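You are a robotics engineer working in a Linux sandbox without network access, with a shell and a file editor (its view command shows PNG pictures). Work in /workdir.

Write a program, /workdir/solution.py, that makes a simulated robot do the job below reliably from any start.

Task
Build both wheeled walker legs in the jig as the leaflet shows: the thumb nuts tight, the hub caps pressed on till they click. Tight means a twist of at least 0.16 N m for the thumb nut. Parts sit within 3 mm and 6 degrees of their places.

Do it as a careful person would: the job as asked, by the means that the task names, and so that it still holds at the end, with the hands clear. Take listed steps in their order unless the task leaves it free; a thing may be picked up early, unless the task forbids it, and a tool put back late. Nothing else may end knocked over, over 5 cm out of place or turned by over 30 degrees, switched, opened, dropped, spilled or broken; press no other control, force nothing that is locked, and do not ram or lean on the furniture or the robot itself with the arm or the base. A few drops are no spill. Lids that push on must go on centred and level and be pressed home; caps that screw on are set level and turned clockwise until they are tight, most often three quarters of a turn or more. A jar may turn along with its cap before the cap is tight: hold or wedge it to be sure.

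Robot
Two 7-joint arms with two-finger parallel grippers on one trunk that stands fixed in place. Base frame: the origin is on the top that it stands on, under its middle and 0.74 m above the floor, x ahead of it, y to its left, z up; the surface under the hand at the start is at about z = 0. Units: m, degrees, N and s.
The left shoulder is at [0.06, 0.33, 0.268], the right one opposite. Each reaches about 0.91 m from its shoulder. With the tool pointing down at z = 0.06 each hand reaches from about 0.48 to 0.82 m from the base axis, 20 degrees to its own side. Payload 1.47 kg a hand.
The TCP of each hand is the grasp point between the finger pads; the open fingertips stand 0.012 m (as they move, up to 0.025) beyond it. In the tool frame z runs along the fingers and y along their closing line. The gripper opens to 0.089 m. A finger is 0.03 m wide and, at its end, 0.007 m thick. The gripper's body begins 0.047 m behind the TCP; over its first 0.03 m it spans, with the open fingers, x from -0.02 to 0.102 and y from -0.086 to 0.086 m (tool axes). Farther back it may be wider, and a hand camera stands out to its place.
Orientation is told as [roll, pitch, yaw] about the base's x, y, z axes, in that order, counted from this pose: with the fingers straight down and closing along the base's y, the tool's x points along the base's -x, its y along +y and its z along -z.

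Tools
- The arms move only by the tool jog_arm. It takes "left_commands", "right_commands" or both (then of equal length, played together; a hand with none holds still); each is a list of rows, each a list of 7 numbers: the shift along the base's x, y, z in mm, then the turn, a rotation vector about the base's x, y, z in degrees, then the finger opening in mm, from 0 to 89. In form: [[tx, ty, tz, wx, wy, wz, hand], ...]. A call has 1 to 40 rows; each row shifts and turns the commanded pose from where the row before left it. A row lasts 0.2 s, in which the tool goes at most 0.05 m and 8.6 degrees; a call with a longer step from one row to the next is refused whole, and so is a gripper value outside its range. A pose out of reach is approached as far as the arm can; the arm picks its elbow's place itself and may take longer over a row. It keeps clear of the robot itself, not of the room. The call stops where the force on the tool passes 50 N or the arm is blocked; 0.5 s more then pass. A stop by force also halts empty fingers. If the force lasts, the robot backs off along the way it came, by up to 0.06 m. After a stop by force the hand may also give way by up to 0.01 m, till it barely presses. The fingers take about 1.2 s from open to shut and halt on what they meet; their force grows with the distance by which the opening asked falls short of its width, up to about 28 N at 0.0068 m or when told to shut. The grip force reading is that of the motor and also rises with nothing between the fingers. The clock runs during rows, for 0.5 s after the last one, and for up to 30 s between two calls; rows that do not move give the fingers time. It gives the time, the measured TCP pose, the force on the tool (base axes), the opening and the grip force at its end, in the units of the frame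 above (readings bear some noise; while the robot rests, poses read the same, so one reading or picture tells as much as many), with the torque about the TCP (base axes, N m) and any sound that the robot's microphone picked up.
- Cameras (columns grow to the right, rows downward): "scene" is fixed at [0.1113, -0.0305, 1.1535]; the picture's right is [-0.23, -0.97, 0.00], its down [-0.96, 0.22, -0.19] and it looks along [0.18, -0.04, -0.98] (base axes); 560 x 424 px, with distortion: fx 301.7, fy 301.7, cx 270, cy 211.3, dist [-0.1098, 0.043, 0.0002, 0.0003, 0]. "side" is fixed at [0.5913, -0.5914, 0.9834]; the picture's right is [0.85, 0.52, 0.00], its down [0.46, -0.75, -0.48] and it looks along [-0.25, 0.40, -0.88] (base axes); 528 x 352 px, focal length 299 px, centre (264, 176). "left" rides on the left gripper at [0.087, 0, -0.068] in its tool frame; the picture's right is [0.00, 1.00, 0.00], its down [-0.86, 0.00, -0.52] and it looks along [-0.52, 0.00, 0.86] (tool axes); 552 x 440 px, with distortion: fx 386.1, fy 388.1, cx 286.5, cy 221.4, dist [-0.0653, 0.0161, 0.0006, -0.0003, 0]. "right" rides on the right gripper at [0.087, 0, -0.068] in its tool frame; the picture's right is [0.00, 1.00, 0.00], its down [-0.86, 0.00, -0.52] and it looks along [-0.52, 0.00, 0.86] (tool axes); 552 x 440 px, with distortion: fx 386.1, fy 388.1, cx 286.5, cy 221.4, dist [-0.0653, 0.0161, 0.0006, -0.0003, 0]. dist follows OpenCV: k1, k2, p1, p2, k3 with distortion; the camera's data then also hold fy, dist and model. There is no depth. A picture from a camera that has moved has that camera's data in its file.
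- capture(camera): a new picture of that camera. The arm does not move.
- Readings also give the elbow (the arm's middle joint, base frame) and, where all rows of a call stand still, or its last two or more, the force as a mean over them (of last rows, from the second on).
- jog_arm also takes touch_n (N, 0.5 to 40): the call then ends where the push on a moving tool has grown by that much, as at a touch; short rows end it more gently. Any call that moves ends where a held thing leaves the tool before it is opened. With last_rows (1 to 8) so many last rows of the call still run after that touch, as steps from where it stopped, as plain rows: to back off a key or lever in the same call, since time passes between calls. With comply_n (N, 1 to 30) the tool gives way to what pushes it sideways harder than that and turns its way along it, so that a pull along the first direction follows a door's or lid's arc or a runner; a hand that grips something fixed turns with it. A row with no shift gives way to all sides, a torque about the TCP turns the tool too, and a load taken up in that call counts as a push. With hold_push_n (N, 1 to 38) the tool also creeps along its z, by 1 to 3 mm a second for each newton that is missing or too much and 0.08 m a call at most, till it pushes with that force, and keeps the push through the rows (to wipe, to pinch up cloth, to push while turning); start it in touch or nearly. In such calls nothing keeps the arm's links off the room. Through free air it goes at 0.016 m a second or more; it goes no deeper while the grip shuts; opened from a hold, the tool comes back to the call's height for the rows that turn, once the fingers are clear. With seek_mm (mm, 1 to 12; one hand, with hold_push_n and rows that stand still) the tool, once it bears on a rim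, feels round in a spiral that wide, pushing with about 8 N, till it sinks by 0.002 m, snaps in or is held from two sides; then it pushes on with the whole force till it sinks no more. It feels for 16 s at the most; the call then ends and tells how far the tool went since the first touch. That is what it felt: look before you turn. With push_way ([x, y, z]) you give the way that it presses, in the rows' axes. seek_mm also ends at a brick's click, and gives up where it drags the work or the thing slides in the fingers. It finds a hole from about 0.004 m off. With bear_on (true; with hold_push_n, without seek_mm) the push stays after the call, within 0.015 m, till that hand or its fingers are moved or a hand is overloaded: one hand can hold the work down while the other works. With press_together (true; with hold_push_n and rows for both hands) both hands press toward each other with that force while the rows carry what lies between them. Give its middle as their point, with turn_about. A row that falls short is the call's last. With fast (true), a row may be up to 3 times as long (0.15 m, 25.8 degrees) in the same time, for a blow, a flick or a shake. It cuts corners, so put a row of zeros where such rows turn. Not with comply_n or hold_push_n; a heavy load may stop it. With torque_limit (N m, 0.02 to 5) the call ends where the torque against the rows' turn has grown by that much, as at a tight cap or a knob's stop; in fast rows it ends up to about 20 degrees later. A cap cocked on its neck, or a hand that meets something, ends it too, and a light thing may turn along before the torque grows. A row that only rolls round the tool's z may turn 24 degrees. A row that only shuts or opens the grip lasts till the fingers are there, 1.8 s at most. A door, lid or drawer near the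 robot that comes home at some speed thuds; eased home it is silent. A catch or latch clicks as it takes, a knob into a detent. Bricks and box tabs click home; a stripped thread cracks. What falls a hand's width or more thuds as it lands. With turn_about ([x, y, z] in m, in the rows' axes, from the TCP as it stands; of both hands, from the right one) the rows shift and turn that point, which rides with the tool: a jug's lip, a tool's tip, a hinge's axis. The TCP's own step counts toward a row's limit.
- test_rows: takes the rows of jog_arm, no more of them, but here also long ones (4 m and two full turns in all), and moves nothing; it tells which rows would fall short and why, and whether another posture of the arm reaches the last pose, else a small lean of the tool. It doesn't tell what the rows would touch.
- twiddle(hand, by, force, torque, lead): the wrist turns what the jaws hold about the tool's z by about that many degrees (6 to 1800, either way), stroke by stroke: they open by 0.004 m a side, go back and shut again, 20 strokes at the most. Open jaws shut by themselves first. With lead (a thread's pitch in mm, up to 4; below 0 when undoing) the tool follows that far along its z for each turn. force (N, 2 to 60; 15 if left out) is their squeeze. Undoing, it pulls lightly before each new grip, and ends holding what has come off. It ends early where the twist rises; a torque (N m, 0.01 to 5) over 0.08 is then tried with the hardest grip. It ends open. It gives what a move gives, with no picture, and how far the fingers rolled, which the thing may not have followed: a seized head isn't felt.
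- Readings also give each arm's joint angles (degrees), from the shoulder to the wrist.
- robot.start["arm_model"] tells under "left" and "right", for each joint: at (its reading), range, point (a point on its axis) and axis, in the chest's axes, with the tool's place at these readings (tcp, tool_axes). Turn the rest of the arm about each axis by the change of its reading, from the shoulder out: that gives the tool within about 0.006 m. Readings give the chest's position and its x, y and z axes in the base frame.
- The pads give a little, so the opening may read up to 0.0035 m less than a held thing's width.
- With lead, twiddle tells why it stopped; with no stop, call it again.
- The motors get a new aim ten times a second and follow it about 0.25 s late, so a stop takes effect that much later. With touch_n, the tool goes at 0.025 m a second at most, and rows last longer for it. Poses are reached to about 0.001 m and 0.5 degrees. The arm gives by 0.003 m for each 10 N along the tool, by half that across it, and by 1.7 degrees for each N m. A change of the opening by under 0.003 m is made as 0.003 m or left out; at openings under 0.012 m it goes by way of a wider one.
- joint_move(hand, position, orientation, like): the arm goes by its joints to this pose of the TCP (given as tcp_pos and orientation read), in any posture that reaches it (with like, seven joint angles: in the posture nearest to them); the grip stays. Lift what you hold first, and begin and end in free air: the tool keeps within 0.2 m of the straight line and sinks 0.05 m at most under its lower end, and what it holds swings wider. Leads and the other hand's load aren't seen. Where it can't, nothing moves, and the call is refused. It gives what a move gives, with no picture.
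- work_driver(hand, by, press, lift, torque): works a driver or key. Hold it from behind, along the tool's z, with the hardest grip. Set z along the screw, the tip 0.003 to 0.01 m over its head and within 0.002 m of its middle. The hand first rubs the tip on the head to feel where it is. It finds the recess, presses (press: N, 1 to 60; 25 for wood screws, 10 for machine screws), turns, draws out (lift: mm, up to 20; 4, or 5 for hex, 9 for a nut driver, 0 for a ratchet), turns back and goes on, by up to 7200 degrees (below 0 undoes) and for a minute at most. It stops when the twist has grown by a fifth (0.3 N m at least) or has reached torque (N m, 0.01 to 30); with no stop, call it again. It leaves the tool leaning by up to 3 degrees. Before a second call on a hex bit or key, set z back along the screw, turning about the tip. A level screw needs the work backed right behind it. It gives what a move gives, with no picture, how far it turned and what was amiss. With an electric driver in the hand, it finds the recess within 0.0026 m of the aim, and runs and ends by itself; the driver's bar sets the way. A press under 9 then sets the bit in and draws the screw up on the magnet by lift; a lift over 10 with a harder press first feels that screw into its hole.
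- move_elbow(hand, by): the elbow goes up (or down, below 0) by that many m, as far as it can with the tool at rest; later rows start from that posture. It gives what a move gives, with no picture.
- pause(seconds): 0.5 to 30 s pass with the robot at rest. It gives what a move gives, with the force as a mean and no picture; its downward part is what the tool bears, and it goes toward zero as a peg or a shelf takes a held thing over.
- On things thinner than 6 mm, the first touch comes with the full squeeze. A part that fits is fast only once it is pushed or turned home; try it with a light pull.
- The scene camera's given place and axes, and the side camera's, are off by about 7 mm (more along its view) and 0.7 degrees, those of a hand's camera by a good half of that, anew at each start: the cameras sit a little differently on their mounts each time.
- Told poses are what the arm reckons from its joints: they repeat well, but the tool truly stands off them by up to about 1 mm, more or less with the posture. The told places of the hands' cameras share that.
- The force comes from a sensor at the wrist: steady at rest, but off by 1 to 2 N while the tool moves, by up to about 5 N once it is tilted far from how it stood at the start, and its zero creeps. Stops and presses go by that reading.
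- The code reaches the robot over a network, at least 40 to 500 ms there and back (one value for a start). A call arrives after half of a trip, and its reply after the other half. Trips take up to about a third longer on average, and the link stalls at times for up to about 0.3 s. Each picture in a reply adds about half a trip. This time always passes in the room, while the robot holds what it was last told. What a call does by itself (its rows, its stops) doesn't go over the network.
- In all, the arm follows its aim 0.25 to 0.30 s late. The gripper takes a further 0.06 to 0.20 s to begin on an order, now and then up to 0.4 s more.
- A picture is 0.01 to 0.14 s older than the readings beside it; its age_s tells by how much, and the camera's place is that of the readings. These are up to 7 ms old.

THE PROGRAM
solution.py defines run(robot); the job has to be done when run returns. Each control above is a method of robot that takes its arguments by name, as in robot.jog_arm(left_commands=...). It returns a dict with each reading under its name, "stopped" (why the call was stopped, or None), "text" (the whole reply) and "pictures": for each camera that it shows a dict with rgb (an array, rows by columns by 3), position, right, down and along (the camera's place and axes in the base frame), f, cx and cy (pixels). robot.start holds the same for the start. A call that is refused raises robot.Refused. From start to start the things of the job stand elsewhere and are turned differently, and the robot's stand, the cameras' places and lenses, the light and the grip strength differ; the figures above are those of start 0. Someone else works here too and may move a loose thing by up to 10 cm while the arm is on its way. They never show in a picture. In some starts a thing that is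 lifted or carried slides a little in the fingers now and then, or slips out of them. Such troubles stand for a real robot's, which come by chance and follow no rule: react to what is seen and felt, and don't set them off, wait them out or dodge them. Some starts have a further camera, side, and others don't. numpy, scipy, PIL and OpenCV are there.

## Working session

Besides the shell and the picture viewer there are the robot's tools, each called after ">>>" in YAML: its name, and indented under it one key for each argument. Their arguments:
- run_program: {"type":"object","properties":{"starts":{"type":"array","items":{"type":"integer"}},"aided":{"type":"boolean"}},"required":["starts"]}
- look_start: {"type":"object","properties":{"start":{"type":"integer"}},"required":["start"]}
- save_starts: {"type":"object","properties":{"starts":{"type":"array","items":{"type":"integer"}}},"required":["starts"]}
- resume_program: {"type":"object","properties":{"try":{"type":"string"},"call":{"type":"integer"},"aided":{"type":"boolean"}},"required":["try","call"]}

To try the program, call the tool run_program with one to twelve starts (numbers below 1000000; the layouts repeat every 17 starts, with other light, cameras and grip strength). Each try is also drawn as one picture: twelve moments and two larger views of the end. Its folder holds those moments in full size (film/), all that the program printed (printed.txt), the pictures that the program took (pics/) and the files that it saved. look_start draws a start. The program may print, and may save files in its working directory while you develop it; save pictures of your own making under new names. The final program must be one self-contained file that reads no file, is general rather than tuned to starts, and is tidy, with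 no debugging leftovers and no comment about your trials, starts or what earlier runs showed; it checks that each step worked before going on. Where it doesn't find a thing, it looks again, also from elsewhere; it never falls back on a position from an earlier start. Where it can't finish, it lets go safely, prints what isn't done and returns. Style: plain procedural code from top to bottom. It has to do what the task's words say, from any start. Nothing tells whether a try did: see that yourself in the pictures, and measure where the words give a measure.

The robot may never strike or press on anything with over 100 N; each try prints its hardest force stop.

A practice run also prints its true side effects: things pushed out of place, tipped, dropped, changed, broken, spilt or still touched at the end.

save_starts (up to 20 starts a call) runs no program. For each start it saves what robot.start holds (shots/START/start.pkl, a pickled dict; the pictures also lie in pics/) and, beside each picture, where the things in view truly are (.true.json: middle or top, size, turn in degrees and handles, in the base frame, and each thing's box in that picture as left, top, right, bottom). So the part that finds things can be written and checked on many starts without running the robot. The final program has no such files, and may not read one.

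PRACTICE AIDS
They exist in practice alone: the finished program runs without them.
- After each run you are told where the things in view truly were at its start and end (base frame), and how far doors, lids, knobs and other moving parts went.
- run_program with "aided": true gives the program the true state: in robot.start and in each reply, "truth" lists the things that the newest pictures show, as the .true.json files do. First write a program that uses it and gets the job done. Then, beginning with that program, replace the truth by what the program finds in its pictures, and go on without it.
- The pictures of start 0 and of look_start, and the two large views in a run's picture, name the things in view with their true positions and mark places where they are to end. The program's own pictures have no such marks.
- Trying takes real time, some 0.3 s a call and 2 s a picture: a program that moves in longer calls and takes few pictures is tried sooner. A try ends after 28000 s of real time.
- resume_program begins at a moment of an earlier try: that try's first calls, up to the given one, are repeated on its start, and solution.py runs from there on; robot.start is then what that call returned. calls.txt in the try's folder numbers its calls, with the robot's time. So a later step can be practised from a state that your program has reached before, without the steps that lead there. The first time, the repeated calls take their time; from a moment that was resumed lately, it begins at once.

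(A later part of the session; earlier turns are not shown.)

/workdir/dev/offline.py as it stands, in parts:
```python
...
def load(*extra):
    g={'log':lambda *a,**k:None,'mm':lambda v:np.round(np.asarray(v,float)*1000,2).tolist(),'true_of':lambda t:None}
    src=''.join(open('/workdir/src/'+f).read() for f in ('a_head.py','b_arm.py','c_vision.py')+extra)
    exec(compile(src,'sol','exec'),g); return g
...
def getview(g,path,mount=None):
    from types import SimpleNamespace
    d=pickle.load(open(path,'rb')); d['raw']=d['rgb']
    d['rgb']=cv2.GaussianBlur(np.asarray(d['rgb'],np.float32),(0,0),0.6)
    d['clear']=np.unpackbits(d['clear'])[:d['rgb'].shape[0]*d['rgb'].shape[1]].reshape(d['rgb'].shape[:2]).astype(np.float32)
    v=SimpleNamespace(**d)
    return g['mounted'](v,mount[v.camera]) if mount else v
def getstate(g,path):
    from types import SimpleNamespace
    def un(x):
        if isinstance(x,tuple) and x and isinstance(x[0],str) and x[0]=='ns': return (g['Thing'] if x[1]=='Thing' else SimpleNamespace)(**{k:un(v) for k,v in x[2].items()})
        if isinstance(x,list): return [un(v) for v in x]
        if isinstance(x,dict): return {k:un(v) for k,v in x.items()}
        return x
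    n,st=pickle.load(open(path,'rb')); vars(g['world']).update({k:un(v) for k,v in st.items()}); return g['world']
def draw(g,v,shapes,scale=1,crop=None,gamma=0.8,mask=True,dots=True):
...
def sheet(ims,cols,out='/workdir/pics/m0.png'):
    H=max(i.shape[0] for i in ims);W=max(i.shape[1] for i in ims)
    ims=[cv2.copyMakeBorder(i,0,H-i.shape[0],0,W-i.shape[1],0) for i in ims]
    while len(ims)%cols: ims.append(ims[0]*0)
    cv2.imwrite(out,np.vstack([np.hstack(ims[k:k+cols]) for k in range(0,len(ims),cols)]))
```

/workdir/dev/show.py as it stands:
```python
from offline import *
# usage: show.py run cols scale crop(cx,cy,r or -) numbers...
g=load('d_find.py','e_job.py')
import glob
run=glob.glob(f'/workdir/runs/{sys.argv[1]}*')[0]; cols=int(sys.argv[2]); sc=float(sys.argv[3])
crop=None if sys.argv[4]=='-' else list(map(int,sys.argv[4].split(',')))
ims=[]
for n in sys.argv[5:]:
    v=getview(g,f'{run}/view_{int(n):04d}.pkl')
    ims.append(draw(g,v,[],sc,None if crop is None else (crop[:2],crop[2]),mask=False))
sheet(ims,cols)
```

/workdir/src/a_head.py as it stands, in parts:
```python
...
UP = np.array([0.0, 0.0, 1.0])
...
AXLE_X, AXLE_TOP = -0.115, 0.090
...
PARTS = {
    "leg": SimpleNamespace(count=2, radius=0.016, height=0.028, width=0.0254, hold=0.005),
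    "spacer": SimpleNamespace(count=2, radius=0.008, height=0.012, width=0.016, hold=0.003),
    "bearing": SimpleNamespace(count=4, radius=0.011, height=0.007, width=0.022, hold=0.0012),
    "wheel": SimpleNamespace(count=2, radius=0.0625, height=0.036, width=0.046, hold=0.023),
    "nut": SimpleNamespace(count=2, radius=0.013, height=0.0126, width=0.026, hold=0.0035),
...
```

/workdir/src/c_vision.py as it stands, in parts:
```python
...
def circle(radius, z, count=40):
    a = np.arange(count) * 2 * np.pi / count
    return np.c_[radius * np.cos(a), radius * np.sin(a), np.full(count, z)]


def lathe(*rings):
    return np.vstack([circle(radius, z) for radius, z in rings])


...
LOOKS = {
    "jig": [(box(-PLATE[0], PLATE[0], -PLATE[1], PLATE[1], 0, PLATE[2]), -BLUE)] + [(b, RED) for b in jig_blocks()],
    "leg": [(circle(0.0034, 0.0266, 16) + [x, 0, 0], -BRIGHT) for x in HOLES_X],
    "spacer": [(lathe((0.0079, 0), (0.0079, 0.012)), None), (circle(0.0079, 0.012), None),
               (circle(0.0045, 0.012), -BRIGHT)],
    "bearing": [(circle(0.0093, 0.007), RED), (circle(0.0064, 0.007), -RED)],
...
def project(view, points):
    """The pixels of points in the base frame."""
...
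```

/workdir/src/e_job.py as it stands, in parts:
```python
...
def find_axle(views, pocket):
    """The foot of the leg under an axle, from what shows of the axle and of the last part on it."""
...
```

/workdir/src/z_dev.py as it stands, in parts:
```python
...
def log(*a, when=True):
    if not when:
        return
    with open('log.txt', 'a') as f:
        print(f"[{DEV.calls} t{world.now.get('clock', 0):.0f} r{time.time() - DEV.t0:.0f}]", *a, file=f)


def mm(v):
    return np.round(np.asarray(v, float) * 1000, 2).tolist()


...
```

```bash
cd /workdir && cut -c1-210 runs/015_start129/log.txt | grep -v "   press\|   wrung" | head -150
```

```text
[65 t110 r248] calibrated [239.74, 90.3] [239.37, 89.68] -0.06 0.96 14
[68 t115 r260] leaflet [411.23, 73.99, -0.0] 3.2 1.0 0.88
[92 t184 r461] OFF right [-113.  -81.    8.  113.   14.  147.  -14.] [-48.4 -68.5  14.5 118.4  16.1 128.6  52.6] None
[100 t206 r497] OFF right [-161.  -89.  -25.  107.  -57.  149.   77.] [-22.7 -60.2  42.5 113.5  39.4 112.8 -49.4] None
[101 t211 r511] OFF left [-161. -103.   34.  106.   90.  147. -154.] [-140.4  -82.1   55.3  106.9   69.9  119.9 -148.4] None
[133 t285 r684] mounts {'left': ([0.78, -2.97, -2.67], array([ 0.0074, -0.0588,  0.0081])), 'right': ([5.31, 1.17, -3.76], array([ 0.2293,  0.254 , -0.1143]))} jig [239.56, 89.99, 0.0] -0.06125556146270274 leaf
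[133 t285 r684] CHECKPOINT 0
[133 t285 r684] ===== 0 ('leg', 0.012, 0.072)
[139 t299 r716] leg left high [229.88, -84.69, -0.0] -0.02 low [0.18, -0.12, -0.0] m1.00 s0.80 both [0.03, -0.11, -0.34] m1.00 true [0.23, -0.085] z[0.0, 0.09] tilt 0 yaw -90.0
[144 t307 r732] gripped 0.0249 18.5 at [10.14, 0.0, 30.29] seen [0.39, 0.13, -0.35] 0.94
[149 t315 r756]    held [0.17, 0.05, -0.36] 0.92 [ 0.    0.56 -0.  ]
[152 t323 r777] leg down [0.01, -0.21, -0.13] [-0.4 -0.3  0. ] [-0.02, -0.27, -0.02] [0.3, -0.5, -179.8]
[155 t325 r785]    released [0.21, -0.4, 0.06] 1.17 0.93 true [0.24, 0.162] z[0.012, 0.102] tilt 0 yaw -90.0
[159 t331 r800] leg in place? [-0.2, 0.11, -0.0] 0.2 m1.00 s0.80 true [0.24, 0.162] z[0.012, 0.102] tilt 0 yaw -90.0
[159 t331 r800] CHECKPOINT 1
[159 t331 r800] ===== 1 ('leg', 0.012, -0.072)
[167 t348 r838] leg left high [229.1, -145.41, -0.0] 357.68 low [0.16, -0.44, -0.0] m1.00 s0.80 both [0.08, -0.33, -0.22] m0.93 true [0.229, -0.146] z[0.0, 0.09] tilt 0 yaw -92.0
[172 t355 r857] gripped 0.0249 18.8 at [9.95, -0.0, 29.79] seen [0.57, 0.01, -0.3] 0.91
[177 t364 r880]    held [0.28, 0.02, -0.31] 0.93 [-0.    0.52  0.  ]
[180 t370 r896] leg down [-0.88, 0.44, 6.91] [-0.2 -0.1 -1.9] [0.02, -0.02, 0.0] [0.0, -1.2, 179.6]
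[183 t374 r905]    released [-3.51, 0.58, 5.5] 28.98 0.4 true [0.241, 0.019] z[0.012, 0.102] tilt 0 yaw -90.0
[187 t378 r918]    held [2.74, -0.62, 6.27] 0.92 [-0.   2.8  0. ]
[190 t386 r941] leg down [-0.12, 0.57, 1.05] [-0.3  0.  -2. ] [0.03, -0.06, 0.04] [0.1, -3.8, -179.9]
[193 t388 r948]    released [0.29, 0.03, -0.02] 1.09 0.95 true [0.239, 0.018] z[0.012, 0.102] tilt 0 yaw -90.0
[197 t393 r959] leg in place? [-0.43, 0.28, -0.0] 0.03 m1.00 s0.74 true [0.239, 0.018] z[0.012, 0.102] tilt 0 yaw -90.0
[197 t393 r959] CHECKPOINT 2
[197 t393 r959] ===== 2 ('spacer', 0.04, 0.072)
[203 t406 r984] spacer left high [315.72, 354.79, 20.0] 0.0 low [-0.14, -0.01, 0.0] m0.85 s1.00 both [-0.28, 0.28, 0.52] m0.96 true [0.316, 0.355] z[0.02, 0.032] tilt 0 yaw -89.0
[208 t413 r1002] gripped 0.0156 16.3 at [-0.46, 0.0, 28.98] seen [0.17, -0.02, -0.0] 0.63
[211 t418 r1016] REFUSED left [ 44. -46. -14. 157.  49.  18. 118.] [ 97. -49. -30. 155.  96. -27. 124.]
[213 t420 r1021] REFUSED left [ 71. -47. -22. 156.  73.  -5. 121.] [ 97. -49. -30. 155.  96. -27. 124.]
[222 t430 r1050]    held [-0.04, 0.01, 0.0] 0.63
[222 t430 r1050] axle [-0.46, -0.28, 0.23] m0.77 s0.99 [124.89, 161.53, 11.77]
[225 t434 r1066]    approach [0.19, 0.46, -0.38] [-0.1 -0.  -0.2]
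[226 t438 r1073] entered [-0.01, 0.41, 92.22] [-0.3 -0.2 -0.3]
[228 t444 r1085] let go [-0.01, -0.14, 0.52] [ 0.  -0.4  0. ]
[233 t449 r1095] spacer in place? [0.77, 0.26, 0.0] -0.0 m0.87 s1.00 true [0.125, 0.161] z[0.04, 0.052] tilt 0 yaw -31.0
[233 t449 r1095] CHECKPOINT 3
[233 t449 r1095] ===== 3 ('spacer', 0.04, -0.072)
[242 t467 r1130] spacer left high [261.36, -271.49, 20.0] 0.0 low [0.24, -0.0, 0.0] m0.83 s1.00 both [0.27, 0.12, 0.21] m0.93 true [0.261, -0.272] z[0.02, 0.032] tilt 0 yaw -119.0
[247 t474 r1146] gripped 0.0152 16.7 at [-0.65, 0.0, 27.69] seen [0.65, -0.09, -0.0] 0.57
[256 t489 r1193]    held [-0.01, 0.1, 0.0] 0.65
[256 t489 r1193] axle [-0.23, -0.18, 0.47] m0.84 s1.00 [124.34, 18.34, 11.53]
[259 t493 r1203]    approach [-0.16, 0.33, -0.49] [ 0.  0. -0.]
[260 t496 r1214] entered [-0.16, -0.07, 91.11] [-0.2  0.  -0.2]
[262 t502 r1230] let go [-0.46, -0.47, 0.51] [-0.4  0.1  0.3]
[267 t508 r1243] spacer in place? [-0.07, 0.12, 0.0] -0.0 m0.87 s1.00 true [0.124, 0.018] z[0.04, 0.052] tilt 0 yaw 40.0
[267 t508 r1243] CHECKPOINT 4
[267 t508 r1243] ===== 4 ('bearing', 0.052, 0.072)
[273 t523 r1276] bearing left high [314.83, 412.75, 20.0] -0.0 low [0.4, -0.49, 0.0] m1.00 s1.00 both [-0.24, 0.09, -0.96] m1.00 true [0.315, 0.413] z[0.02, 0.027] tilt 0 yaw -89.0
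[278 t530 r1293] gripped 0.0217 16.5 at [-0.21, 0.0, 25.96] seen [0.07, 0.11, -0.0] 0.99
[281 t535 r1307] REFUSED left [ 43. -43. -21. 156.  44.  18. -53.] [ 94. -45. -34. 154.  95. -25. -55.]
[283 t537 r1311] REFUSED left [ 68. -44. -27. 155.  70.  -4. -54.] [ 94. -45. -34. 154.  95. -25. -55.]
[292 t547 r1335]    held [0.18, -0.01, 0.0] 0.76
[292 t547 r1335] axle [1.23, 0.28, -0.52] m0.80 s1.00 [125.66, 161.53, 12.52]
[295 t551 r1343]    approach [-0.13, -0.78, -0.06] [ 0.1  0.1 -0.1]
[296 t554 r1349] entered [0.02, -0.73, 100.24] [-0.2  0.  -0.4]
[301 t580 r1451] let go [0.17, -0.18, -3.96] [0.1 0.2 6.4]
[310 t591 r1488] pressed -0.5 
[314 t595 r1495] bearing in place? [-0.02, 0.02, -0.0] 0.0 m0.88 s1.00 true [0.126, 0.161] z[0.052, 0.059] tilt 0 yaw -46.0
[314 t595 r1495] CHECKPOINT 5
[314 t595 r1495] ===== 5 ('bearing', 0.052, -0.072)
[323 t616 r1536] bearing left high [232.79, -322.02, 20.0] 0.0 low [-0.2, -0.2, 0.0] m1.00 s1.00 both [-0.03, 0.06, -0.33] m1.00 true [0.233, -0.322] z[0.02, 0.027] tilt 0 yaw -119.0
[328 t622 r1547] gripped 0.022 19.8 at [-0.85, 0.0, 26.13] seen [0.24, 0.04, 0.0] 1.0
[337 t636 r1584]    held [-0.12, -0.02, -0.0] 0.0
[343 t653 r1627] put aside bearing [209.56, -120.01, 0.0] foot [209.77, -120.35, -0.03]
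[352 t672 r1661] bearing left high [209.69, -119.83, -0.0] 140.0 low [-0.09, -0.25, 0.0] m1.00 s1.00 both [0.14, -0.18, 0.3] m0.99 true [0.21, -0.12] z[0.0, 0.007] tilt 0 yaw 21.0
[357 t679 r1673] gripped 0.0217 17.0 at [-0.19, -0.0, 27.11] seen [0.23, 0.07, 0.0] 1.0
[365 t690 r1702]    held [-0.11, -0.03, -0.0] 0.0
[371 t708 r1739] put aside bearing [239.56, -120.01, 0.0] foot [239.71, -120.38, 0.39]
[380 t728 r1781] bearing left high [239.35, -120.26, -0.0] 140.0 low [-0.03, -0.22, 0.0] m1.00 s1.00 both [0.11, -0.17, 0.19] m0.99 true [0.24, -0.121] z[0.0, 0.007] tilt 0 yaw 21.0
[385 t734 r1796] gripped 0.0217 15.9 at [0.06, -0.0, 26.61] seen [0.3, 0.07, 0.0] 0.99
[393 t745 r1824]    held [-0.15, -0.04, -0.0] 0.0
[399 t764 r1881] put aside bearing [269.56, -120.01, 0.0] foot [269.73, -120.76, 0.18]
[408 t784 r1923] bearing left high [269.31, -120.29, -0.0] 140.0 low [0.11, -0.27, 0.0] m1.00 s1.00 both [0.03, -0.26, -0.09] m1.00 true [0.27, -0.121] z[0.0, 0.007] tilt 0 yaw 22.0
[413 t791 r1938] gripped 0.0217 16.2 at [0.09, -0.0, 25.89] seen [0.18, 0.05, -0.0] 1.0
[421 t802 r1972]    held [-0.09, -0.02, 0.0] 0.0
[427 t819 r2024] put aside bearing [269.56, -120.01, 0.0] foot [269.06, -121.04, -0.09]
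[436 t840 r2067] bearing left high [268.69, -119.93, -0.0] 160.0 low [0.42, -0.03, 0.0] m1.00 s1.00 both [0.08, -0.17, -0.39] m1.00 true [0.269, -0.12] z[0.0, 0.007] tilt 0 yaw 42.0
[441 t846 r2080] gripped 0.0217 18.6 at [0.17, 0.0, 26.79] seen [-0.02, 0.07, -0.0] 1.0
[449 t857 r2112]    held [0.01, -0.03, 0.0] 0.0
[455 t876 r2165] put aside bearing [239.56, -120.01, 0.0] foot [240.11, -120.1, -0.29]
[464 t896 r2205] bearing left high [240.41, -119.89, -0.0] 140.0 low [0.17, -0.02, 0.0] m1.00 s1.00 both [0.02, -0.05, -0.18] m1.00 true [0.241, -0.12] z[0.0, 0.007] tilt 0 yaw 22.0
[469 t902 r2218] gripped 0.0217 18.0 at [-0.17, 0.0, 26.38] seen [-0.1, 0.05, -0.0] 1.0
[477 t912 r2249]    held [0.05, -0.02, 0.0] 0.0
[483 t930 r2296] put aside bearing [209.56, -120.01, 0.0] foot [209.6, -120.08, 0.12]
[492 t950 r2338] bearing left high [209.58, -119.48, -0.0] 140.0 low [0.13, -0.24, 0.0] m0.99 s1.00 both [0.04, -0.21, -0.11] m0.99 true [0.21, -0.12] z[0.0, 0.007] tilt 0 yaw 22.0
[497 t956 r2352] gripped 0.0217 17.3 at [0.1, -0.0, 27.01] seen [-0.13, 0.08, -0.0] 0.94
[505 t967 r2380]    held [0.07, -0.04, 0.0] 0.0
[511 t984 r2421] put aside bearing [209.56, -120.01, 0.0] foot [209.46, -120.68, -0.21]
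[520 t1004 r2460] bearing left high [209.44, -120.31, -0.0] 120.0 low [-0.0, -0.32, 0.0] m0.94 s1.00 both [0.02, -0.22, 0.07] m0.94 true [0.21, -0.121] z[0.0, 0.007] tilt 0 yaw 2.0
[525 t1010 r2476] gripped 0.0217 17.2 at [0.4, -0.0, 26.53] seen [0.06, 0.04, 0.0] 0.8
[533 t1021 r2503]    held [-0.03, -0.02, -0.0] 0.0
[539 t1039 r2543] put aside bearing [179.56, -120.01, 0.0] foot [179.33, -119.88, -0.03]
[548 t1060 r2582] bearing left high [178.99, -119.56, -0.0] 140.0 low [0.27, -0.12, 0.0] m1.00 s1.00 both [0.02, -0.14, -0.27] m1.00 true [0.179, -0.12] z[0.0, 0.007] tilt 0 yaw 21.0
[553 t1067 r2595] gripped 0.0217 16.7 at [-0.15, -0.0, 25.97] seen [0.28, 0.04, -0.0] 0.99
[561 t1077 r2623]    held [-0.14, -0.02, 0.0] 0.0
[567 t1095 r2668] put aside bearing [239.56, -120.01, 0.0] foot [240.14, -120.31, -0.17]
[576 t1114 r2706] bearing left high [240.16, -119.77, -0.0] 120.0 low [0.19, -0.48, 0.0] m1.00 s1.00 both [0.07, -0.41, -0.13] m0.92 true [0.24, -0.12] z[0.0, 0.007] tilt 0 yaw 2.0
[581 t1120 r2719] gripped 0.022 19.6 at [-0.11, 0.0, 26.23] seen [-0.27, 0.0, -0.0] 0.95
[589 t1131 r2747]    held [0.13, -0.0, 0.0] 0.0
[595 t1149 r2791] put aside bearing [239.56, -120.01, 0.0] foot [239.01, -120.0, -0.23]
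[604 t1170 r2832] bearing left high [238.64, -119.79, -0.0] 120.0 low [0.05, -0.42, 0.0] m1.00 s1.00 both [0.1, -0.36, 0.07] m0.94 true [0.239, -0.12] z[0.0, 0.007] tilt 0 yaw 2.0
[609 t1177 r2846] gripped 0.022 16.7 at [-0.55, 0.0, 25.93] seen [0.29, 0.05, -0.0] 0.94
[617 t1187 r2875]    held [-0.15, -0.02, 0.0] 0.0
[623 t1206 r2923] put aside bearing [209.56, -120.01, 0.0] foot [209.97, -120.14, -0.03]
[632 t1226 r2963] bearing left high [209.95, -119.79, -0.0] 140.0 low [-0.26, -0.31, 0.0] m1.00 s1.00 both [0.23, -0.07, 0.66] m1.00 true [0.21, -0.12] z[0.0, 0.007] tilt 0 yaw 23.0
[637 t1232 r2977] gripped 0.022 20.1 at [-0.01, -0.0, 25.84] seen [0.24, 0.05, 0.0] 1.0
[645 t1244 r3007]    held [-0.12, -0.03, -0.0] 0.0
[651 t1262 r3050] put aside bearing [209.56, -120.01, 0.0] foot [209.14, -120.08, 0.66]
[661 t1283 r3094] bearing left high [208.4, -119.34, -0.0] 100.0 low [0.22, -0.55, 0.0] m0.78 s1.00 both [-0.13, -0.28, -0.37] m0.85 true [0.209, -0.12] z[0.0, 0.007] tilt 0 yaw -17.0
[666 t1290 r3107] gripped 0.022 16.5 at [-0.15, 0.0, 26.47] seen [-0.22, 0.1, -0.0] 0.74
[674 t1301 r3139]    held [0.11, -0.05, 0.0] 0.0
[680 t1319 r3186] put aside bearing [269.56, -120.01, 0.0] foot [269.84, -120.9, -0.47]
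[689 t1339 r3232] bearing left high [269.79, -120.0, -0.0] 120.0 low [0.11, -0.31, 0.0] m0.99 s1.00 both [-0.09, -0.24, -0.22] m0.96 true [0.27, -0.12] z[0.0, 0.007] tilt 0 yaw 4.0
[694 t1345 r3247] gripped 0.0213 17.0 at [-0.88, 0.0, 26.62] seen [-0.22, 0.04, -0.0] 0.85
[702 t1356 r3279]    held [0.11, -0.02, 0.0] 0.0
[708 t1374 r3326] put aside bearing [179.56, -120.01, 0.0] foot [179.47, -119.8, -0.32]
[710 t1378 r3334] STUCK a bearing could not be fitted
```

```bash
cd /workdir && for s in 119 130; do echo == $s; cut -c1-230 runs/015_start$s/log.txt | tail -22; done
```

```text
== 119
[240 t437 r1136]    press [0.8, 0.8, -0.2] [-2.7 -2.2 15.5] [-0.3 -0.  -0.2] 0.0127
[241 t439 r1143] pressed -0.2 
[245 t442 r1152] bearing in place? [1.02, 0.72, -0.0] -0.0 m0.85 s1.00 true [0.275, -0.087] z[0.052, 0.059] tilt 0 yaw -53.0
[245 t442 r1152] CHECKPOINT 5
[245 t442 r1152] ===== 5 ('bearing', 0.052, -0.072)
[251 t457 r1187] bearing right high [527.47, -564.66, 20.0] -0.0 low [-0.32, 1.04, 0.0] m1.00 s1.00 both [-0.1, -0.1, 1.34] m0.89 true [0.527, -0.565] z[0.02, 0.027] tilt 0 yaw -120.0
[256 t464 r1199] gripped 0.0216 27.4 at [-0.64, 0.0, 26.16] seen [0.65, 0.14, 0.0] 1.0
[264 t475 r1230]    held [-0.04, 0.03, -0.0] 1.0
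[264 t475 r1230] axle [-0.77, -0.45, -0.27] m0.74 s1.00 [276.02, -230.99, 12.27]
[267 t479 r1239]    approach [-0.64, 0.12, 0.14] [ 0.19 -0.12  0.1 ]
[268 t481 r1247] entered [-0.09, -0.16, 101.54] [-0.2  0.   0.1]
[275 t489 r1272]    held [-0.37, -0.02, 0.0] 0.79
[275 t489 r1272] axle [-1.06, 0.52, 0.17] m0.36 s1.00 [275.03, -231.22, 11.83]
[278 t493 r1283]    approach [0.15, 0.05, 0.04] [-0.27  0.07  0.2 ]
[279 t494 r1287] entered [0.15, -0.15, 107.04] [ 0.  -0.3  0.3]
[286 t500 r1308]    held [-2.0, -0.34, -0.0] 0.19
[292 t518 r1352] put aside bearing [240.05, 50.16, 0.0] foot [240.2, 49.99, -0.56]
[301 t536 r1387] bearing right high [235.78, 51.92, -0.0] 60.0 low [-0.89, 0.3, 0.0] m0.98 s1.00 both [0.2, -0.31, 1.56] m0.99 true [0.236, 0.051] z[0.0, 0.007] tilt 0 yaw -66.0
[306 t543 r1399] gripped 0.022 26.8 at [0.14, -0.0, 26.24] seen [0.37, 0.17, 0.0] 0.95
[314 t554 r1422]    held [0.08, -0.03, 0.0] 0.99
[314 t554 r1422] axle [-0.23, -0.74, -1.96] m0.24 s1.00 [276.7, -231.52, 13.96]
[314 t554 r1422] STUCK an axle is not where it should be
== 130
[224 t400 r1024]    press [0.55, -0.76, 1.9] [0. 0. 0.] [-0.   0.2 -0.4] 0.0129
[225 t401 r1026]    press [0.45, -0.36, 1.8] [1.2 1.3 3.8] [0.  0.4 0.1] 0.0129
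[226 t402 r1028]    press [0.55, -0.36, 1.7] [0.2 1.9 8.4] [0.1 0.1 0.1] 0.0129
[227 t403 r1031]    press [0.65, -0.46, 1.5] [-2.1  2.9 15.2] [0.3 0.1 0.2] 0.0131
[228 t404 r1035]    press [0.45, -0.76, -0.9] [-1.2  2.9 18.3] [-0.   0.1 -0.3] 0.0131
[229 t405 r1040] pressed -0.9 
[233 t409 r1050] bearing in place? [-0.07, -0.76, -0.0] 0.0 m0.88 s1.00 true [0.225, 0.061] z[0.052, 0.059] tilt 0 yaw 134.0
[233 t409 r1050] CHECKPOINT 5
[233 t409 r1050] ===== 5 ('bearing', 0.052, -0.072)
[239 t421 r1090] bearing right high [321.79, -425.93, 20.0] -0.0 low [-0.49, -0.52, 0.0] m1.00 s1.00 both [0.13, -0.0, 1.01] m1.00 true [0.322, -0.426] z[0.02, 0.027] tilt 0 yaw -99.0
[244 t426 r1104] gripped 0.0216 19.7 at [-0.57, -0.0, 26.59] seen [0.43, -0.11, 0.0] 1.0
[253 t438 r1146]    held [-0.02, -0.01, -0.0] 1.0
[253 t438 r1146] axle [-1.18, -0.7, 0.41] m0.67 s1.00 [225.22, -83.09, 11.59]
[256 t442 r1155]    approach [0.57, 0.37, 0.01] [ 0.13 -0.15 -0.1 ]
[257 t444 r1161] entered [0.3, 0.21, 101.91] [-0.1 -0.2 -0.1]
[264 t450 r1177]    held [-0.13, 0.0, 0.0] 0.95
[264 t450 r1177] axle [-1.0, -0.71, 0.43] m0.65 s1.00 [225.1, -82.95, 11.57]
[267 t453 r1187]    approach [-0.31, -0.06, 0.11] [-0.22 -0.05 -0.1 ]
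[268 t456 r1194] entered [0.07, -0.06, 101.41] [ 0.1 -0.3  0.4]
[275 t462 r1217]    held [-0.14, 0.01, 0.0] 0.95
[275 t462 r1217] axle [-0.83, -2.25, 1.05] m0.33 s1.00 [223.82, -83.82, 10.95]
[275 t462 r1217] STUCK an axle is not where it should be
```

```bash
cd /workdir/dev && ls ../runs/015_start129/view_03[2-6]*; python3 show.py 015_start129 3 1 - 328 334 337 
```

```text
../runs/015_start129/view_0320.pkl
../runs/015_start129/view_0323.pkl
../runs/015_start129/view_0328.pkl
../runs/015_start129/view_0334.pkl
../runs/015_start129/view_0337.pkl
../runs/015_start129/view_0341.pkl
../runs/015_start129/view_0349.pkl
../runs/015_start129/view_0352.pkl
../runs/015_start129/view_0357.pkl
../runs/015_start129/view_0362.pkl
../runs/015_start129/view_0365.pkl
../runs/015_start129/view_0369.pkl
```

View /workdir/pics/m0.png

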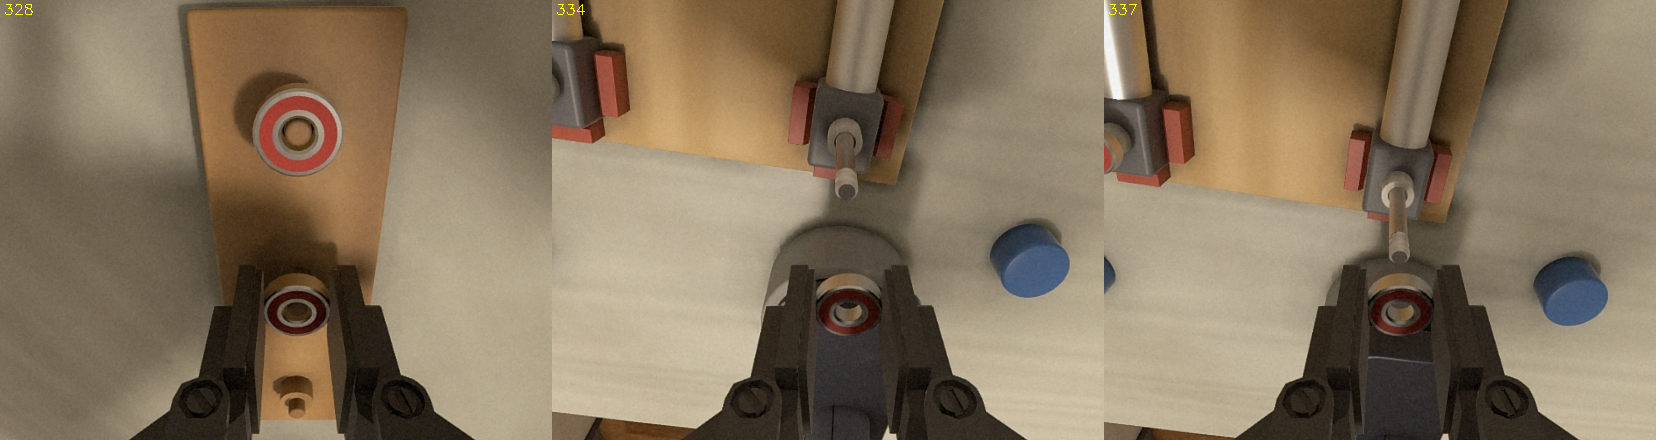

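```bash
cd /workdir && cat > dev/entry.py <<'E'
import re,glob,sys
for f in sorted(glob.glob('/workdir/runs/%s*/log.txt'%sys.argv[1])):
    kind=None
    for l in open(f):
        m=re.search(r"===== (\d+) \('(\w+)', [\d.]+, (\S+)\)",l)
        if m: step,kind,pocket=m.groups()
        m=re.search(r"\] (\w+) (left|right) high",l)
        if m: hand=m.group(2)
        if '] gripped' in l: gr=l.split('] gripped')[1].strip()
        if '] axle' in l: ax=l.split('] axle')[1].split('s1')[0].split('s0')[0].strip(); n=l.split()[0]
        if '] entered' in l and kind in sys.argv[2:]:
            print(f.split('/')[3][-3:],step,hand[0],n,ax,'|',l.split('] entered')[1].split('] [')[0].strip(),'|',gr[gr.index('at'):])
E
python3 dev/entry.py 015 bearing; echo; python3 dev/entry.py 015 nut
```

```text
119 4 r [224 [-0.74, 0.73, -0.52] m0.78 | [-0.52, -0.26, 100.5 | at [-0.22, 0.0, 26.8] seen [-0.18, 0.14, 0.0] 1.0
119 5 r [264 [-0.77, -0.45, -0.27] m0.74 | [-0.09, -0.16, 101.54 | at [-0.64, 0.0, 26.16] seen [0.65, 0.14, 0.0] 1.0
119 5 r [275 [-1.06, 0.52, 0.17] m0.36 | [0.15, -0.15, 107.04 | at [-0.64, 0.0, 26.16] seen [0.65, 0.14, 0.0] 1.0
121 4 l [244 [0.4, -0.05, -0.06] m0.56 | [0.46, 0.35, 100.34 | at [0.42, -0.0, 27.16] seen [-0.22, 0.11, -0.0] 1.0
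121 5 r [286 [0.53, -0.83, 0.03] m0.66 | [0.18, 0.38, 99.9 | at [0.6, -0.0, 26.4] seen [-0.32, 0.01, -0.0] 1.0
121 8 l [384 [1.0, -0.04, 0.02] m0.46 | [0.27, -0.78, 101.4 | at [0.14, -0.0, 26.7] seen [0.05, 0.07, 0.0] 1.0
121 8 l [395 [1.01, -0.12, -0.05] m0.48 | [0.09, 0.18, 100.6 | at [0.14, -0.0, 26.7] seen [0.05, 0.07, 0.0] 1.0
121 9 r [435 [1.54, 0.1, 0.08] m0.58 | [-0.36, 0.12, 99.86 | at [-0.03, 0.0, 26.15] seen [-0.09, -0.03, -0.0] 1.0
123 4 l [263 [-0.03, 0.3, 0.52] m0.69 | [-0.44, -0.17, 100.96 | at [0.41, -0.0, 26.44] seen [0.01, -0.02, 0.0] 1.0
123 5 r [306 [0.17, -0.29, 0.12] m0.71 | [-0.36, -0.0, 99.83 | at [-0.07, -0.0, 26.77] seen [0.13, 0.01, -0.0] 1.0
123 8 l [425 [0.35, 0.08, 0.22] m0.66 | [0.08, -0.22, 100.54 | at [0.38, -0.0, 26.66] seen [0.37, -0.02, -0.0] 1.0
123 9 r [467 [0.14, 0.32, 0.06] m0.55 | [0.29, 0.24, 100.29 | at [-0.2, 0.0, 26.71] seen [-0.3, -0.01, 0.0] 0.94
124 4 l [214 [-0.94, 0.15, -0.08] m0.75 | [0.34, -0.05, 100.3 | at [0.51, -0.0, 25.8] seen [-1.11, 0.17, -0.0] 1.0
124 5 r [258 [0.16, -0.67, 0.26] m0.67 | [0.02, -0.41, 100.01 | at [-0.64, 0.0, 25.79] seen [0.14, -0.04, -0.0] 1.0
124 8 l [389 [0.24, 0.37, -0.04] m0.63 | [0.3, -0.3, 101.95 | at [-0.26, 0.0, 26.15] seen [0.04, 0.13, 0.0] 1.0
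124 8 l [400 [0.28, 0.31, -0.11] m0.63 | [-0.55, 0.08, 101.15 | at [-0.26, 0.0, 26.15] seen [0.04, 0.13, 0.0] 1.0
124 9 r [440 [0.79, 0.32, -0.29] m0.49 | [0.14, -0.05, 100.88 | at [0.04, 0.0, 26.62] seen [-0.53, -0.03, -0.0] 1.0
125 4 l [306 [-0.44, 1.0, 0.51] m0.80 | [0.64, 0.67, 100.9 | at [-0.29, -0.0, 25.5] seen [0.33, -0.0, 0.0] 1.0
125 5 r [348 [-0.54, -0.13, -0.31] m0.75 | [-0.13, 0.11, 99.66 | at [0.03, -0.0, 26.24] seen [-0.52, -0.05, -0.0] 0.98
125 8 r [492 [-0.4, -1.12, 0.28] m0.79 | [-0.26, -0.02, 99.68 | at [0.53, -0.0, 26.42] seen [-0.27, -0.14, 0.0] 1.0
125 9 l [535 [0.54, -0.58, 0.11] m0.51 | [-0.47, -0.05, 100.26 | at [0.59, -0.0, 26.15] seen [-0.16, 0.02, -0.0] 0.97
127 4 l [210 [0.61, -0.38, -0.1] m0.62 | [-0.03, 0.36, 100.6 | at [-0.11, -0.0, 26.41] seen [-0.09, 0.01, 0.0] 0.99
127 5 r [254 [-0.25, 0.25, 0.21] m0.56 | [0.68, 0.59, 100.61 | at [-0.35, 0.0, 26.59] seen [0.08, 0.11, 0.0] 1.0
127 8 r [360 [-0.08, 0.89, -0.23] m0.74 | [-0.19, 0.07, 99.96 | at [-0.61, -0.0, 26.75] seen [-0.26, 0.12, -0.0] 1.0
127 9 l [401 [0.75, -0.55, -0.09] m0.51 | [0.23, 0.06, 100.44 | at [0.39, -0.0, 26.85] seen [-0.04, -0.01, 0.0] 1.0
129 4 l [292 [1.23, 0.28, -0.52] m0.80 | [0.02, -0.73, 100.24 | at [-0.21, 0.0, 25.96] seen [0.07, 0.11, -0.0] 0.99
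130 4 l [211 [0.14, -0.59, 0.29] m0.84 | [-0.86, 0.1, 99.88 | at [0.63, 0.0, 26.52] seen [-0.07, -0.23, -0.0] 1.0
130 5 r [253 [-1.18, -0.7, 0.41] m0.67 | [0.3, 0.21, 101.91 | at [-0.57, -0.0, 26.59] seen [0.43, -0.11, 0.0] 1.0
130 5 r [264 [-1.0, -0.71, 0.43] m0.65 | [0.07, -0.06, 101.41 | at [-0.57, -0.0, 26.59] seen [0.43, -0.11, 0.0] 1.0
131 4 r [298 [0.27, 0.13, -0.36] m0.78 | [-0.06, 0.37, 100.36 | at [0.6, -0.0, 26.84] seen [0.05, 0.07, -0.0] 1.0
131 5 r [340 [-0.29, -0.05, -0.02] m0.83 | [0.82, 0.16, 101.12 | at [0.52, 0.0, 26.18] seen [0.29, 0.15, 0.0] 1.0
131 8 l [463 [-1.52, -0.62, -0.03] m0.71 | [0.28, -0.45, 100.16 | at [-0.17, -0.0, 25.94] seen [-0.16, 0.08, -0.0] 1.0
131 9 l [506 [-0.09, -0.68, 0.14] m0.64 | [-0.0, -0.51, 100.42 | at [-0.17, 0.0, 26.48] seen [0.17, 0.07, -0.0] 1.0
132 4 r [229 [-0.26, 0.05, -0.39] m0.79 | [0.02, -0.03, 100.67 | at [-0.05, 0.0, 26.13] seen [0.02, -0.03, 0.0] 1.0
132 5 r [271 [-0.04, -0.74, 0.19] m0.79 | [-0.09, -0.25, 100.85 | at [0.64, -0.0, 25.45] seen [0.19, 0.02, 0.0] 1.0
132 8 l [397 [-0.07, -0.47, -0.08] m0.50 | [-0.23, -0.25, 100.71 | at [-0.11, 0.0, 26.79] seen [-0.07, 0.14, -0.0] 1.0
132 9 r [439 [0.38, -0.22, 0.01] m0.64 | [0.28, 0.21, 100.54 | at [0.45, 0.0, 26.26] seen [0.14, -0.01, 0.0] 1.0
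134 4 r [252 [0.3, -0.3, 0.06] m0.85 | [-0.24, -0.19, 100.53 | at [0.51, -0.0, 26.17] seen [0.09, 0.08, 0.0] 1.0
134 5 r [295 [0.59, -0.52, -0.02] m0.73 | [-0.27, 0.32, 99.99 | at [-0.09, 0.0, 26.11] seen [-0.24, 0.09, 0.0] 1.0
134 8 r [402 [0.18, -0.15, -0.33] m0.65 | [0.32, 0.32, 100.31 | at [-0.38, 0.0, 26.3] seen [-0.16, 0.04, -0.0] 1.0
134 9 l [444 [0.69, -0.65, 0.12] m0.55 | [-0.05, -0.31, 100.26 | at [-0.1, 0.0, 26.44] seen [-0.24, 0.03, 0.0] 1.0
135 4 l [313 [0.62, -0.27, 0.01] m0.76 | [0.04, -0.63, 100.67 | at [-0.26, -0.0, 26.43] seen [0.34, -0.01, -0.0] 0.97
135 5 r [356 [-0.22, -0.4, 0.69] m0.78 | [0.3, 0.32, 100.46 | at [-0.1, -0.0, 26.64] seen [0.48, -0.02, -0.0] 1.0
135 8 l [461 [0.21, -0.25, -0.17] m0.77 | [-0.22, -0.25, 99.89 | at [0.21, 0.0, 27.01] seen [-0.05, -0.08, -0.0] 1.0
135 9 r [502 [0.64, -0.47, 0.04] m0.65 | [-0.16, 0.47, 100.48 | at [-0.0, -0.0, 25.93] seen [-0.08, -0.05, -0.0] 1.0

121 10 r [487 [-0.94, 0.71, -0.21] m0.67 | [-0.05, 0.57, 98.31 | at [-0.13, 0.0, 28.99] seen [0.01, -0.02, -0.0] 0.99
121 11 r [555 [1.82, -0.19, -0.12] m0.67 | [0.09, 0.25, 99.79 | at [0.65, 0.0, 28.81] seen [-0.07, -0.05, -0.0] 1.0
123 10 r [511 [-0.96, 0.82, 0.02] m0.77 | [0.06, -0.2, 98.4 | at [-0.38, 0.0, 28.4] seen [0.31, -0.02, -0.0] 1.0
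123 11 l [564 [0.96, -1.42, 0.35] m0.78 | [-0.57, -0.05, 98.11 | at [0.44, -0.0, 28.49] seen [0.02, -0.05, -0.0] 0.99
124 10 l [485 [0.48, -0.31, -0.41] m0.68 | [-0.27, -0.8, 98.98 | at [0.38, 0.0, 27.52] seen [0.39, 0.13, -0.0] 1.0
124 11 l [533 [0.51, -0.71, -0.27] m0.77 | [0.24, 0.15, 98.63 | at [0.7, 0.0, 28.18] seen [0.2, 0.05, -0.0] 0.99
125 10 r [577 [0.28, -0.06, 0.01] m0.66 | [-0.64, -0.01, 98.56 | at [-0.34, 0.0, 28.54] seen [0.34, -0.12, -0.0] 1.0
125 11 r [624 [-1.76, -0.81, 0.92] m0.68 | [-0.19, 0.31, 100.98 | at [-0.84, 0.0, 27.72] seen [0.53, -0.11, -0.0] 0.94
127 10 l [440 [0.53, -0.91, 0.4] m0.76 | [0.14, -0.31, 98.9 | at [-0.22, 0.0, 28.2] seen [0.14, 0.0, -0.0] 1.0
127 11 r [486 [-0.49, 1.37, 0.39] m0.76 | [-0.23, 0.88, 98.74 | at [0.74, -0.0, 28.25] seen [0.22, 0.1, -0.0] 0.99
131 10 r [556 [0.86, 1.44, 0.31] m0.75 | [0.88, 0.11, 98.28 | at [-0.73, -0.0, 27.92] seen [0.2, 0.14, -0.0] 0.99
132 10 l [508 [0.87, 0.49, 0.18] m0.79 | [-0.26, 0.66, 98.11 | at [-0.38, -0.0, 28.79] seen [0.06, 0.15, -0.0] 0.98
132 11 r [560 [0.42, 0.27, -0.08] m0.67 | [-0.42, 0.13, 98.54 | at [0.49, -0.0, 28.46] seen [-0.91, -0.01, -0.0] 1.0
134 10 l [488 [-1.39, -1.29, 0.29] m0.66 | [-0.12, -0.28, 98.29 | at [0.05, 0.0, 27.71] seen [0.46, 0.02, -0.0] 0.95
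134 11 r [539 [0.3, 0.01, 0.57] m0.76 | [0.37, -0.55, 98.24 | at [-0.08, 0.0, 29.16] seen [0.36, -0.0, -0.0] 1.0
135 10 r [542 [-0.78, 1.45, -0.01] m0.74 | [-0.12, -0.12, 98.09 | at [0.28, -0.0, 28.91] seen [0.09, -0.1, -0.0] 0.86
135 11 r [603 [1.13, 0.15, -0.42] m0.69 | [-0.55, -0.62, 98.41 | at [-0.25, -0.0, 29.29] seen [0.2, -0.04, -0.0] 0.94
```

```bash
cd /workdir && grep -h -A4 "entered" runs/015_start1{21,24,31,35}/log.txt | grep -A1 "entered" | grep -B1 wrung | cut -c1-150 | head -48; grep "wrung" runs/015_start131/log.txt | cut -c1-150; ls runs/015_start130/view_02[5-7]* runs/015_start119/view_02[6-8]*
```

```text
[248 t430 r1041] entered [0.46, 0.35, 100.34] [0.1 0.1 0.6]
[249 t435 r1059]    wrung [0.77, -0.79, 33.44] [-0.1  0.4  6.1] [0.0, 0.01, -0.02] 0.0211
--
[290 t508 r1272] entered [0.18, 0.38, 99.9] [ 0.3 -0.1  1.1]
[291 t514 r1288]    wrung [0.83, 0.73, 34.8] [0.6 1.2 5.5] [-0.06, 0.02, -0.07] 0.0211
--
[399 t695 r1678] entered [0.09, 0.18, 100.6] [-0.1  0.6  0.3]
[400 t700 r1704]    wrung [0.47, -1.07, -2.5] [-1.5  2.7  7.6] [0.02, 0.06, -0.06] 0.0211
--
[439 t754 r1841] entered [-0.36, 0.12, 99.86] [1.  0.2 1.1]
[440 t760 r1870]    wrung [0.64, 0.35, -0.85] [0.1 0.3 6.1] [-0.06, 0.03, -0.06] 0.0211
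--
[218 t371 r905] entered [0.34, -0.05, 100.3] [-0.4 -0.2  0.4]
[219 t376 r923]    wrung [0.88, -1.44, 34.9] [-0.1  1.5  7.8] [0.14, -0.03, -0.06] 0.0212
--
[262 t449 r1136] entered [0.02, -0.41, 100.01] [0.  0.3 0.2]
[263 t454 r1160]    wrung [0.6, 0.83, 35.61] [-0.3 -2.2  8.1] [-0.09, -0.02, -0.08] 0.0212
--
[404 t696 r1691] entered [-0.55, 0.08, 101.15] [-0.6 -0.4  0.4]
[405 t701 r1721]    wrung [0.63, -0.52, -1.25] [0.1 0.3 5.5] [0.16, -0.08, -0.02] 0.0212
--
[444 t755 r1876] entered [0.14, -0.05, 100.88] [-0.3  0.4  0.4]
[445 t760 r1902]    wrung [0.49, 0.65, -0.32] [-1.9 -0.7  6.3] [-0.06, 0.09, -0.09] 0.0212
--
[302 t584 r1369] entered [-0.06, 0.37, 100.36] [-0.1  0.1  0.8]
[303 t590 r1391]    wrung [1.13, 0.73, 33.66] [ 0.4 -0.8  6.2] [-0.07, -0.03, -0.06] 0.0212
--
[344 t665 r1571] entered [0.82, 0.16, 101.12] [-0.3  0.2  0.5]
[345 t670 r1589]    wrung [0.84, 0.69, 31.32] [-0.1 -1.7  7.5] [-0.07, -0.02, -0.05] 0.0212
--
[467 t891 r2138] entered [0.28, -0.45, 100.16] [0.  0.8 0.1]
[468 t897 r2167]    wrung [0.27, -0.99, -1.04] [-0.3  1.6  6.1] [0.0, 0.0, -0.08] 0.0212
--
[510 t962 r2341] entered [-0.0, -0.51, 100.42] [0.  0.1 0.1]
[511 t968 r2380]    wrung [0.97, -1.48, -2.18] [-0.8  1.9  6.6] [-0.02, -0.02, -0.07] 0.0212
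--
[317 t601 r1430] entered [0.04, -0.63, 100.67] [ 0.4 -0.7  1.1]
[318 t607 r1453]    wrung [1.23, -1.63, 35.27] [-0.1  0.4  5.9] [0.07, 0.07, -0.06] 0.0213
--
[360 t685 r1641] entered [0.3, 0.32, 100.46] [0.1 0.  0.2]
[361 t691 r1663]    wrung [1.06, 0.77, 31.56] [ 0.8 -2.   5.8] [-0.07, 0.01, -0.05] 0.0213
--
[465 t885 r2142] entered [-0.22, -0.25, 99.89] [ 0.1 -0.6  0.9]
[466 t890 r2173]    wrung [0.76, -1.1, -0.81] [0.3 0.8 6.6] [0.05, 0.02, 0.01] 0.0213
--
[506 t953 r2343] entered [-0.16, 0.47, 100.48] [ 0.8 -0.2  0.1]
[507 t959 r2380]    wrung [1.03, 1.43, -1.83] [-0.9 -1.6  8.1] [-0.03, 0.07, -0.1] 0.0213
[303 t590 r1391]    wrung [1.13, 0.73, 33.66] [ 0.4 -0.8  6.2] [-0.07, -0.03, -0.06] 0.0212
[304 t595 r1409]    wrung [-0.37, -0.67, 20.16] [-0.6 -0.3  2.7] [-0.02, -0.04, -0.05] 0.0212
[305 t601 r1426]    wrung [0.43, 0.13, 9.46] [-1.1  0.   7.2] [-0.01, -0.01, -0.05] 0.0212
[306 t605 r1441]    wrung [0.73, 0.33, 2.86] [ 0.8 -1.   7.1] [-0.03, -0.02, -0.03] 0.0212
[307 t609 r1452]    wrung [0.33, 0.23, -3.94] [ 0.9 -0.3  6.2] [-0.02, -0.04, -0.06] 0.0212
[345 t670 r1589]    wrung [0.84, 0.69, 31.32] [-0.1 -1.7  7.5] [-0.07, -0.02, -0.05] 0.0212
[346 t676 r1615]    wrung [0.54, 0.09, 17.82] [-1.9  1.1  7.3] [-0.04, 0.01, -0.03] 0.0212
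[347 t682 r1637]    wrung [0.34, 0.09, 4.82] [-0.7  0.1  6.7] [-0.05, -0.01, -0.04] 0.0212
[348 t685 r1650]    wrung [0.44, 0.19, -3.58] [0.  0.5 6.8] [-0.06, -0.01, -0.05] 0.0212
[468 t897 r2167]    wrung [0.27, -0.99, -1.04] [-0.3  1.6  6.1] [0.0, 0.0, -0.08] 0.0212
[511 t968 r2380]    wrung [0.97, -1.48, -2.18] [-0.8  1.9  6.6] [-0.02, -0.02, -0.07] 0.0212
runs/015_start119/view_0261.pkl
runs/015_start119/view_0264.pkl
runs/015_start119/view_0272.pkl
runs/015_start119/view_0275.pkl
runs/015_start119/view_0283.pkl
runs/015_start119/view_0286.pkl
runs/015_start130/view_0250.pkl
runs/015_start130/view_0253.pkl
runs/015_start130/view_0261.pkl
runs/015_start130/view_0264.pkl
runs/015_start130/view_0272.pkl
runs/015_start130/view_0275.pkl
```

```bash
cd /workdir/dev && cat > t_axle.py <<'E'
from offline import *
g=load('d_find.py','e_job.py'); globals().update({k:v for k,v in g.items() if not k.startswith('__')})
ims=[]
for run,state,pairs in (('015_start130',5,[(250,253),(261,264),(272,275)]),('015_start119',5,[(261,264),(272,275),(283,286)])):
    w=getstate(g,f'/workdir/runs/{run}/state_{state}.pkl'); pocket=-0.072
    for a,b in pairs:
        vs=[getview(g,f'/workdir/runs/{run}/view_{n:04d}.pkl') for n in (a,b)]
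        ax=find_axle(vs,pocket)
        print(run,a,mm(ax.p),round(ax.match,2),[ (t['centre'],t['foot_top_z'],t['tilt']) for t in vs[1].truth if 'leg' in t['name']])
        leg,top=w.stacks[pocket][0],w.stacks[pocket][-1]; lift=UP*(top.p[2]-leg.p[2])
        shapes=[c+lift for c,t in LOOKS[top.kind][:1]]+[lathe((0.004, lift[2] + PARTS[top.kind].height), (0.004, AXLE_TOP - 0.0015), (0.0029, AXLE_TOP)),circle(0.0029,AXLE_TOP)]
        for v in vs:
            c=project(v,ax.p+UP*0.07)
            ims.append(draw(g,v,[s+ax.p for s in shapes],2.4,(c,62),mask=False))
sheet(ims,6)
E
python3 t_axle.py
```

```text
015_start130 250 [225.22, -83.09, 11.59] 0.67 [([0.34, 0.062, 0.057], [0.012, 0.102], 0), ([0.34, -0.083, 0.057], [0.012, 0.102], 0)]
015_start130 261 [225.1, -82.95, 11.57] 0.65 [([0.34, 0.062, 0.057], [0.012, 0.102], 0), ([0.34, -0.083, 0.057], [0.012, 0.102], 0)]
015_start130 272 [223.82, -83.82, 10.95] 0.33 [([0.34, 0.062, 0.057], [0.012, 0.102], 0), ([0.337, -0.082, 0.064], [0.012, 0.116], 3)]
015_start119 261 [276.02, -230.99, 12.27] 0.74 [([0.39, -0.088, 0.057], [0.012, 0.102], 0), ([0.391, -0.231, 0.057], [0.012, 0.102], 0)]
015_start119 272 [275.03, -231.22, 11.83] 0.36 [([0.39, -0.088, 0.057], [0.012, 0.102], 0), ([0.387, -0.233, 0.064], [0.012, 0.116], 3)]
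015_start119 283 [276.42, -231.08, 12.52] 0.34 [([0.39, -0.088, 0.057], [0.012, 0.102], 0), ([0.372, -0.221, 0.075], [0.012, 0.139], 8)]
```

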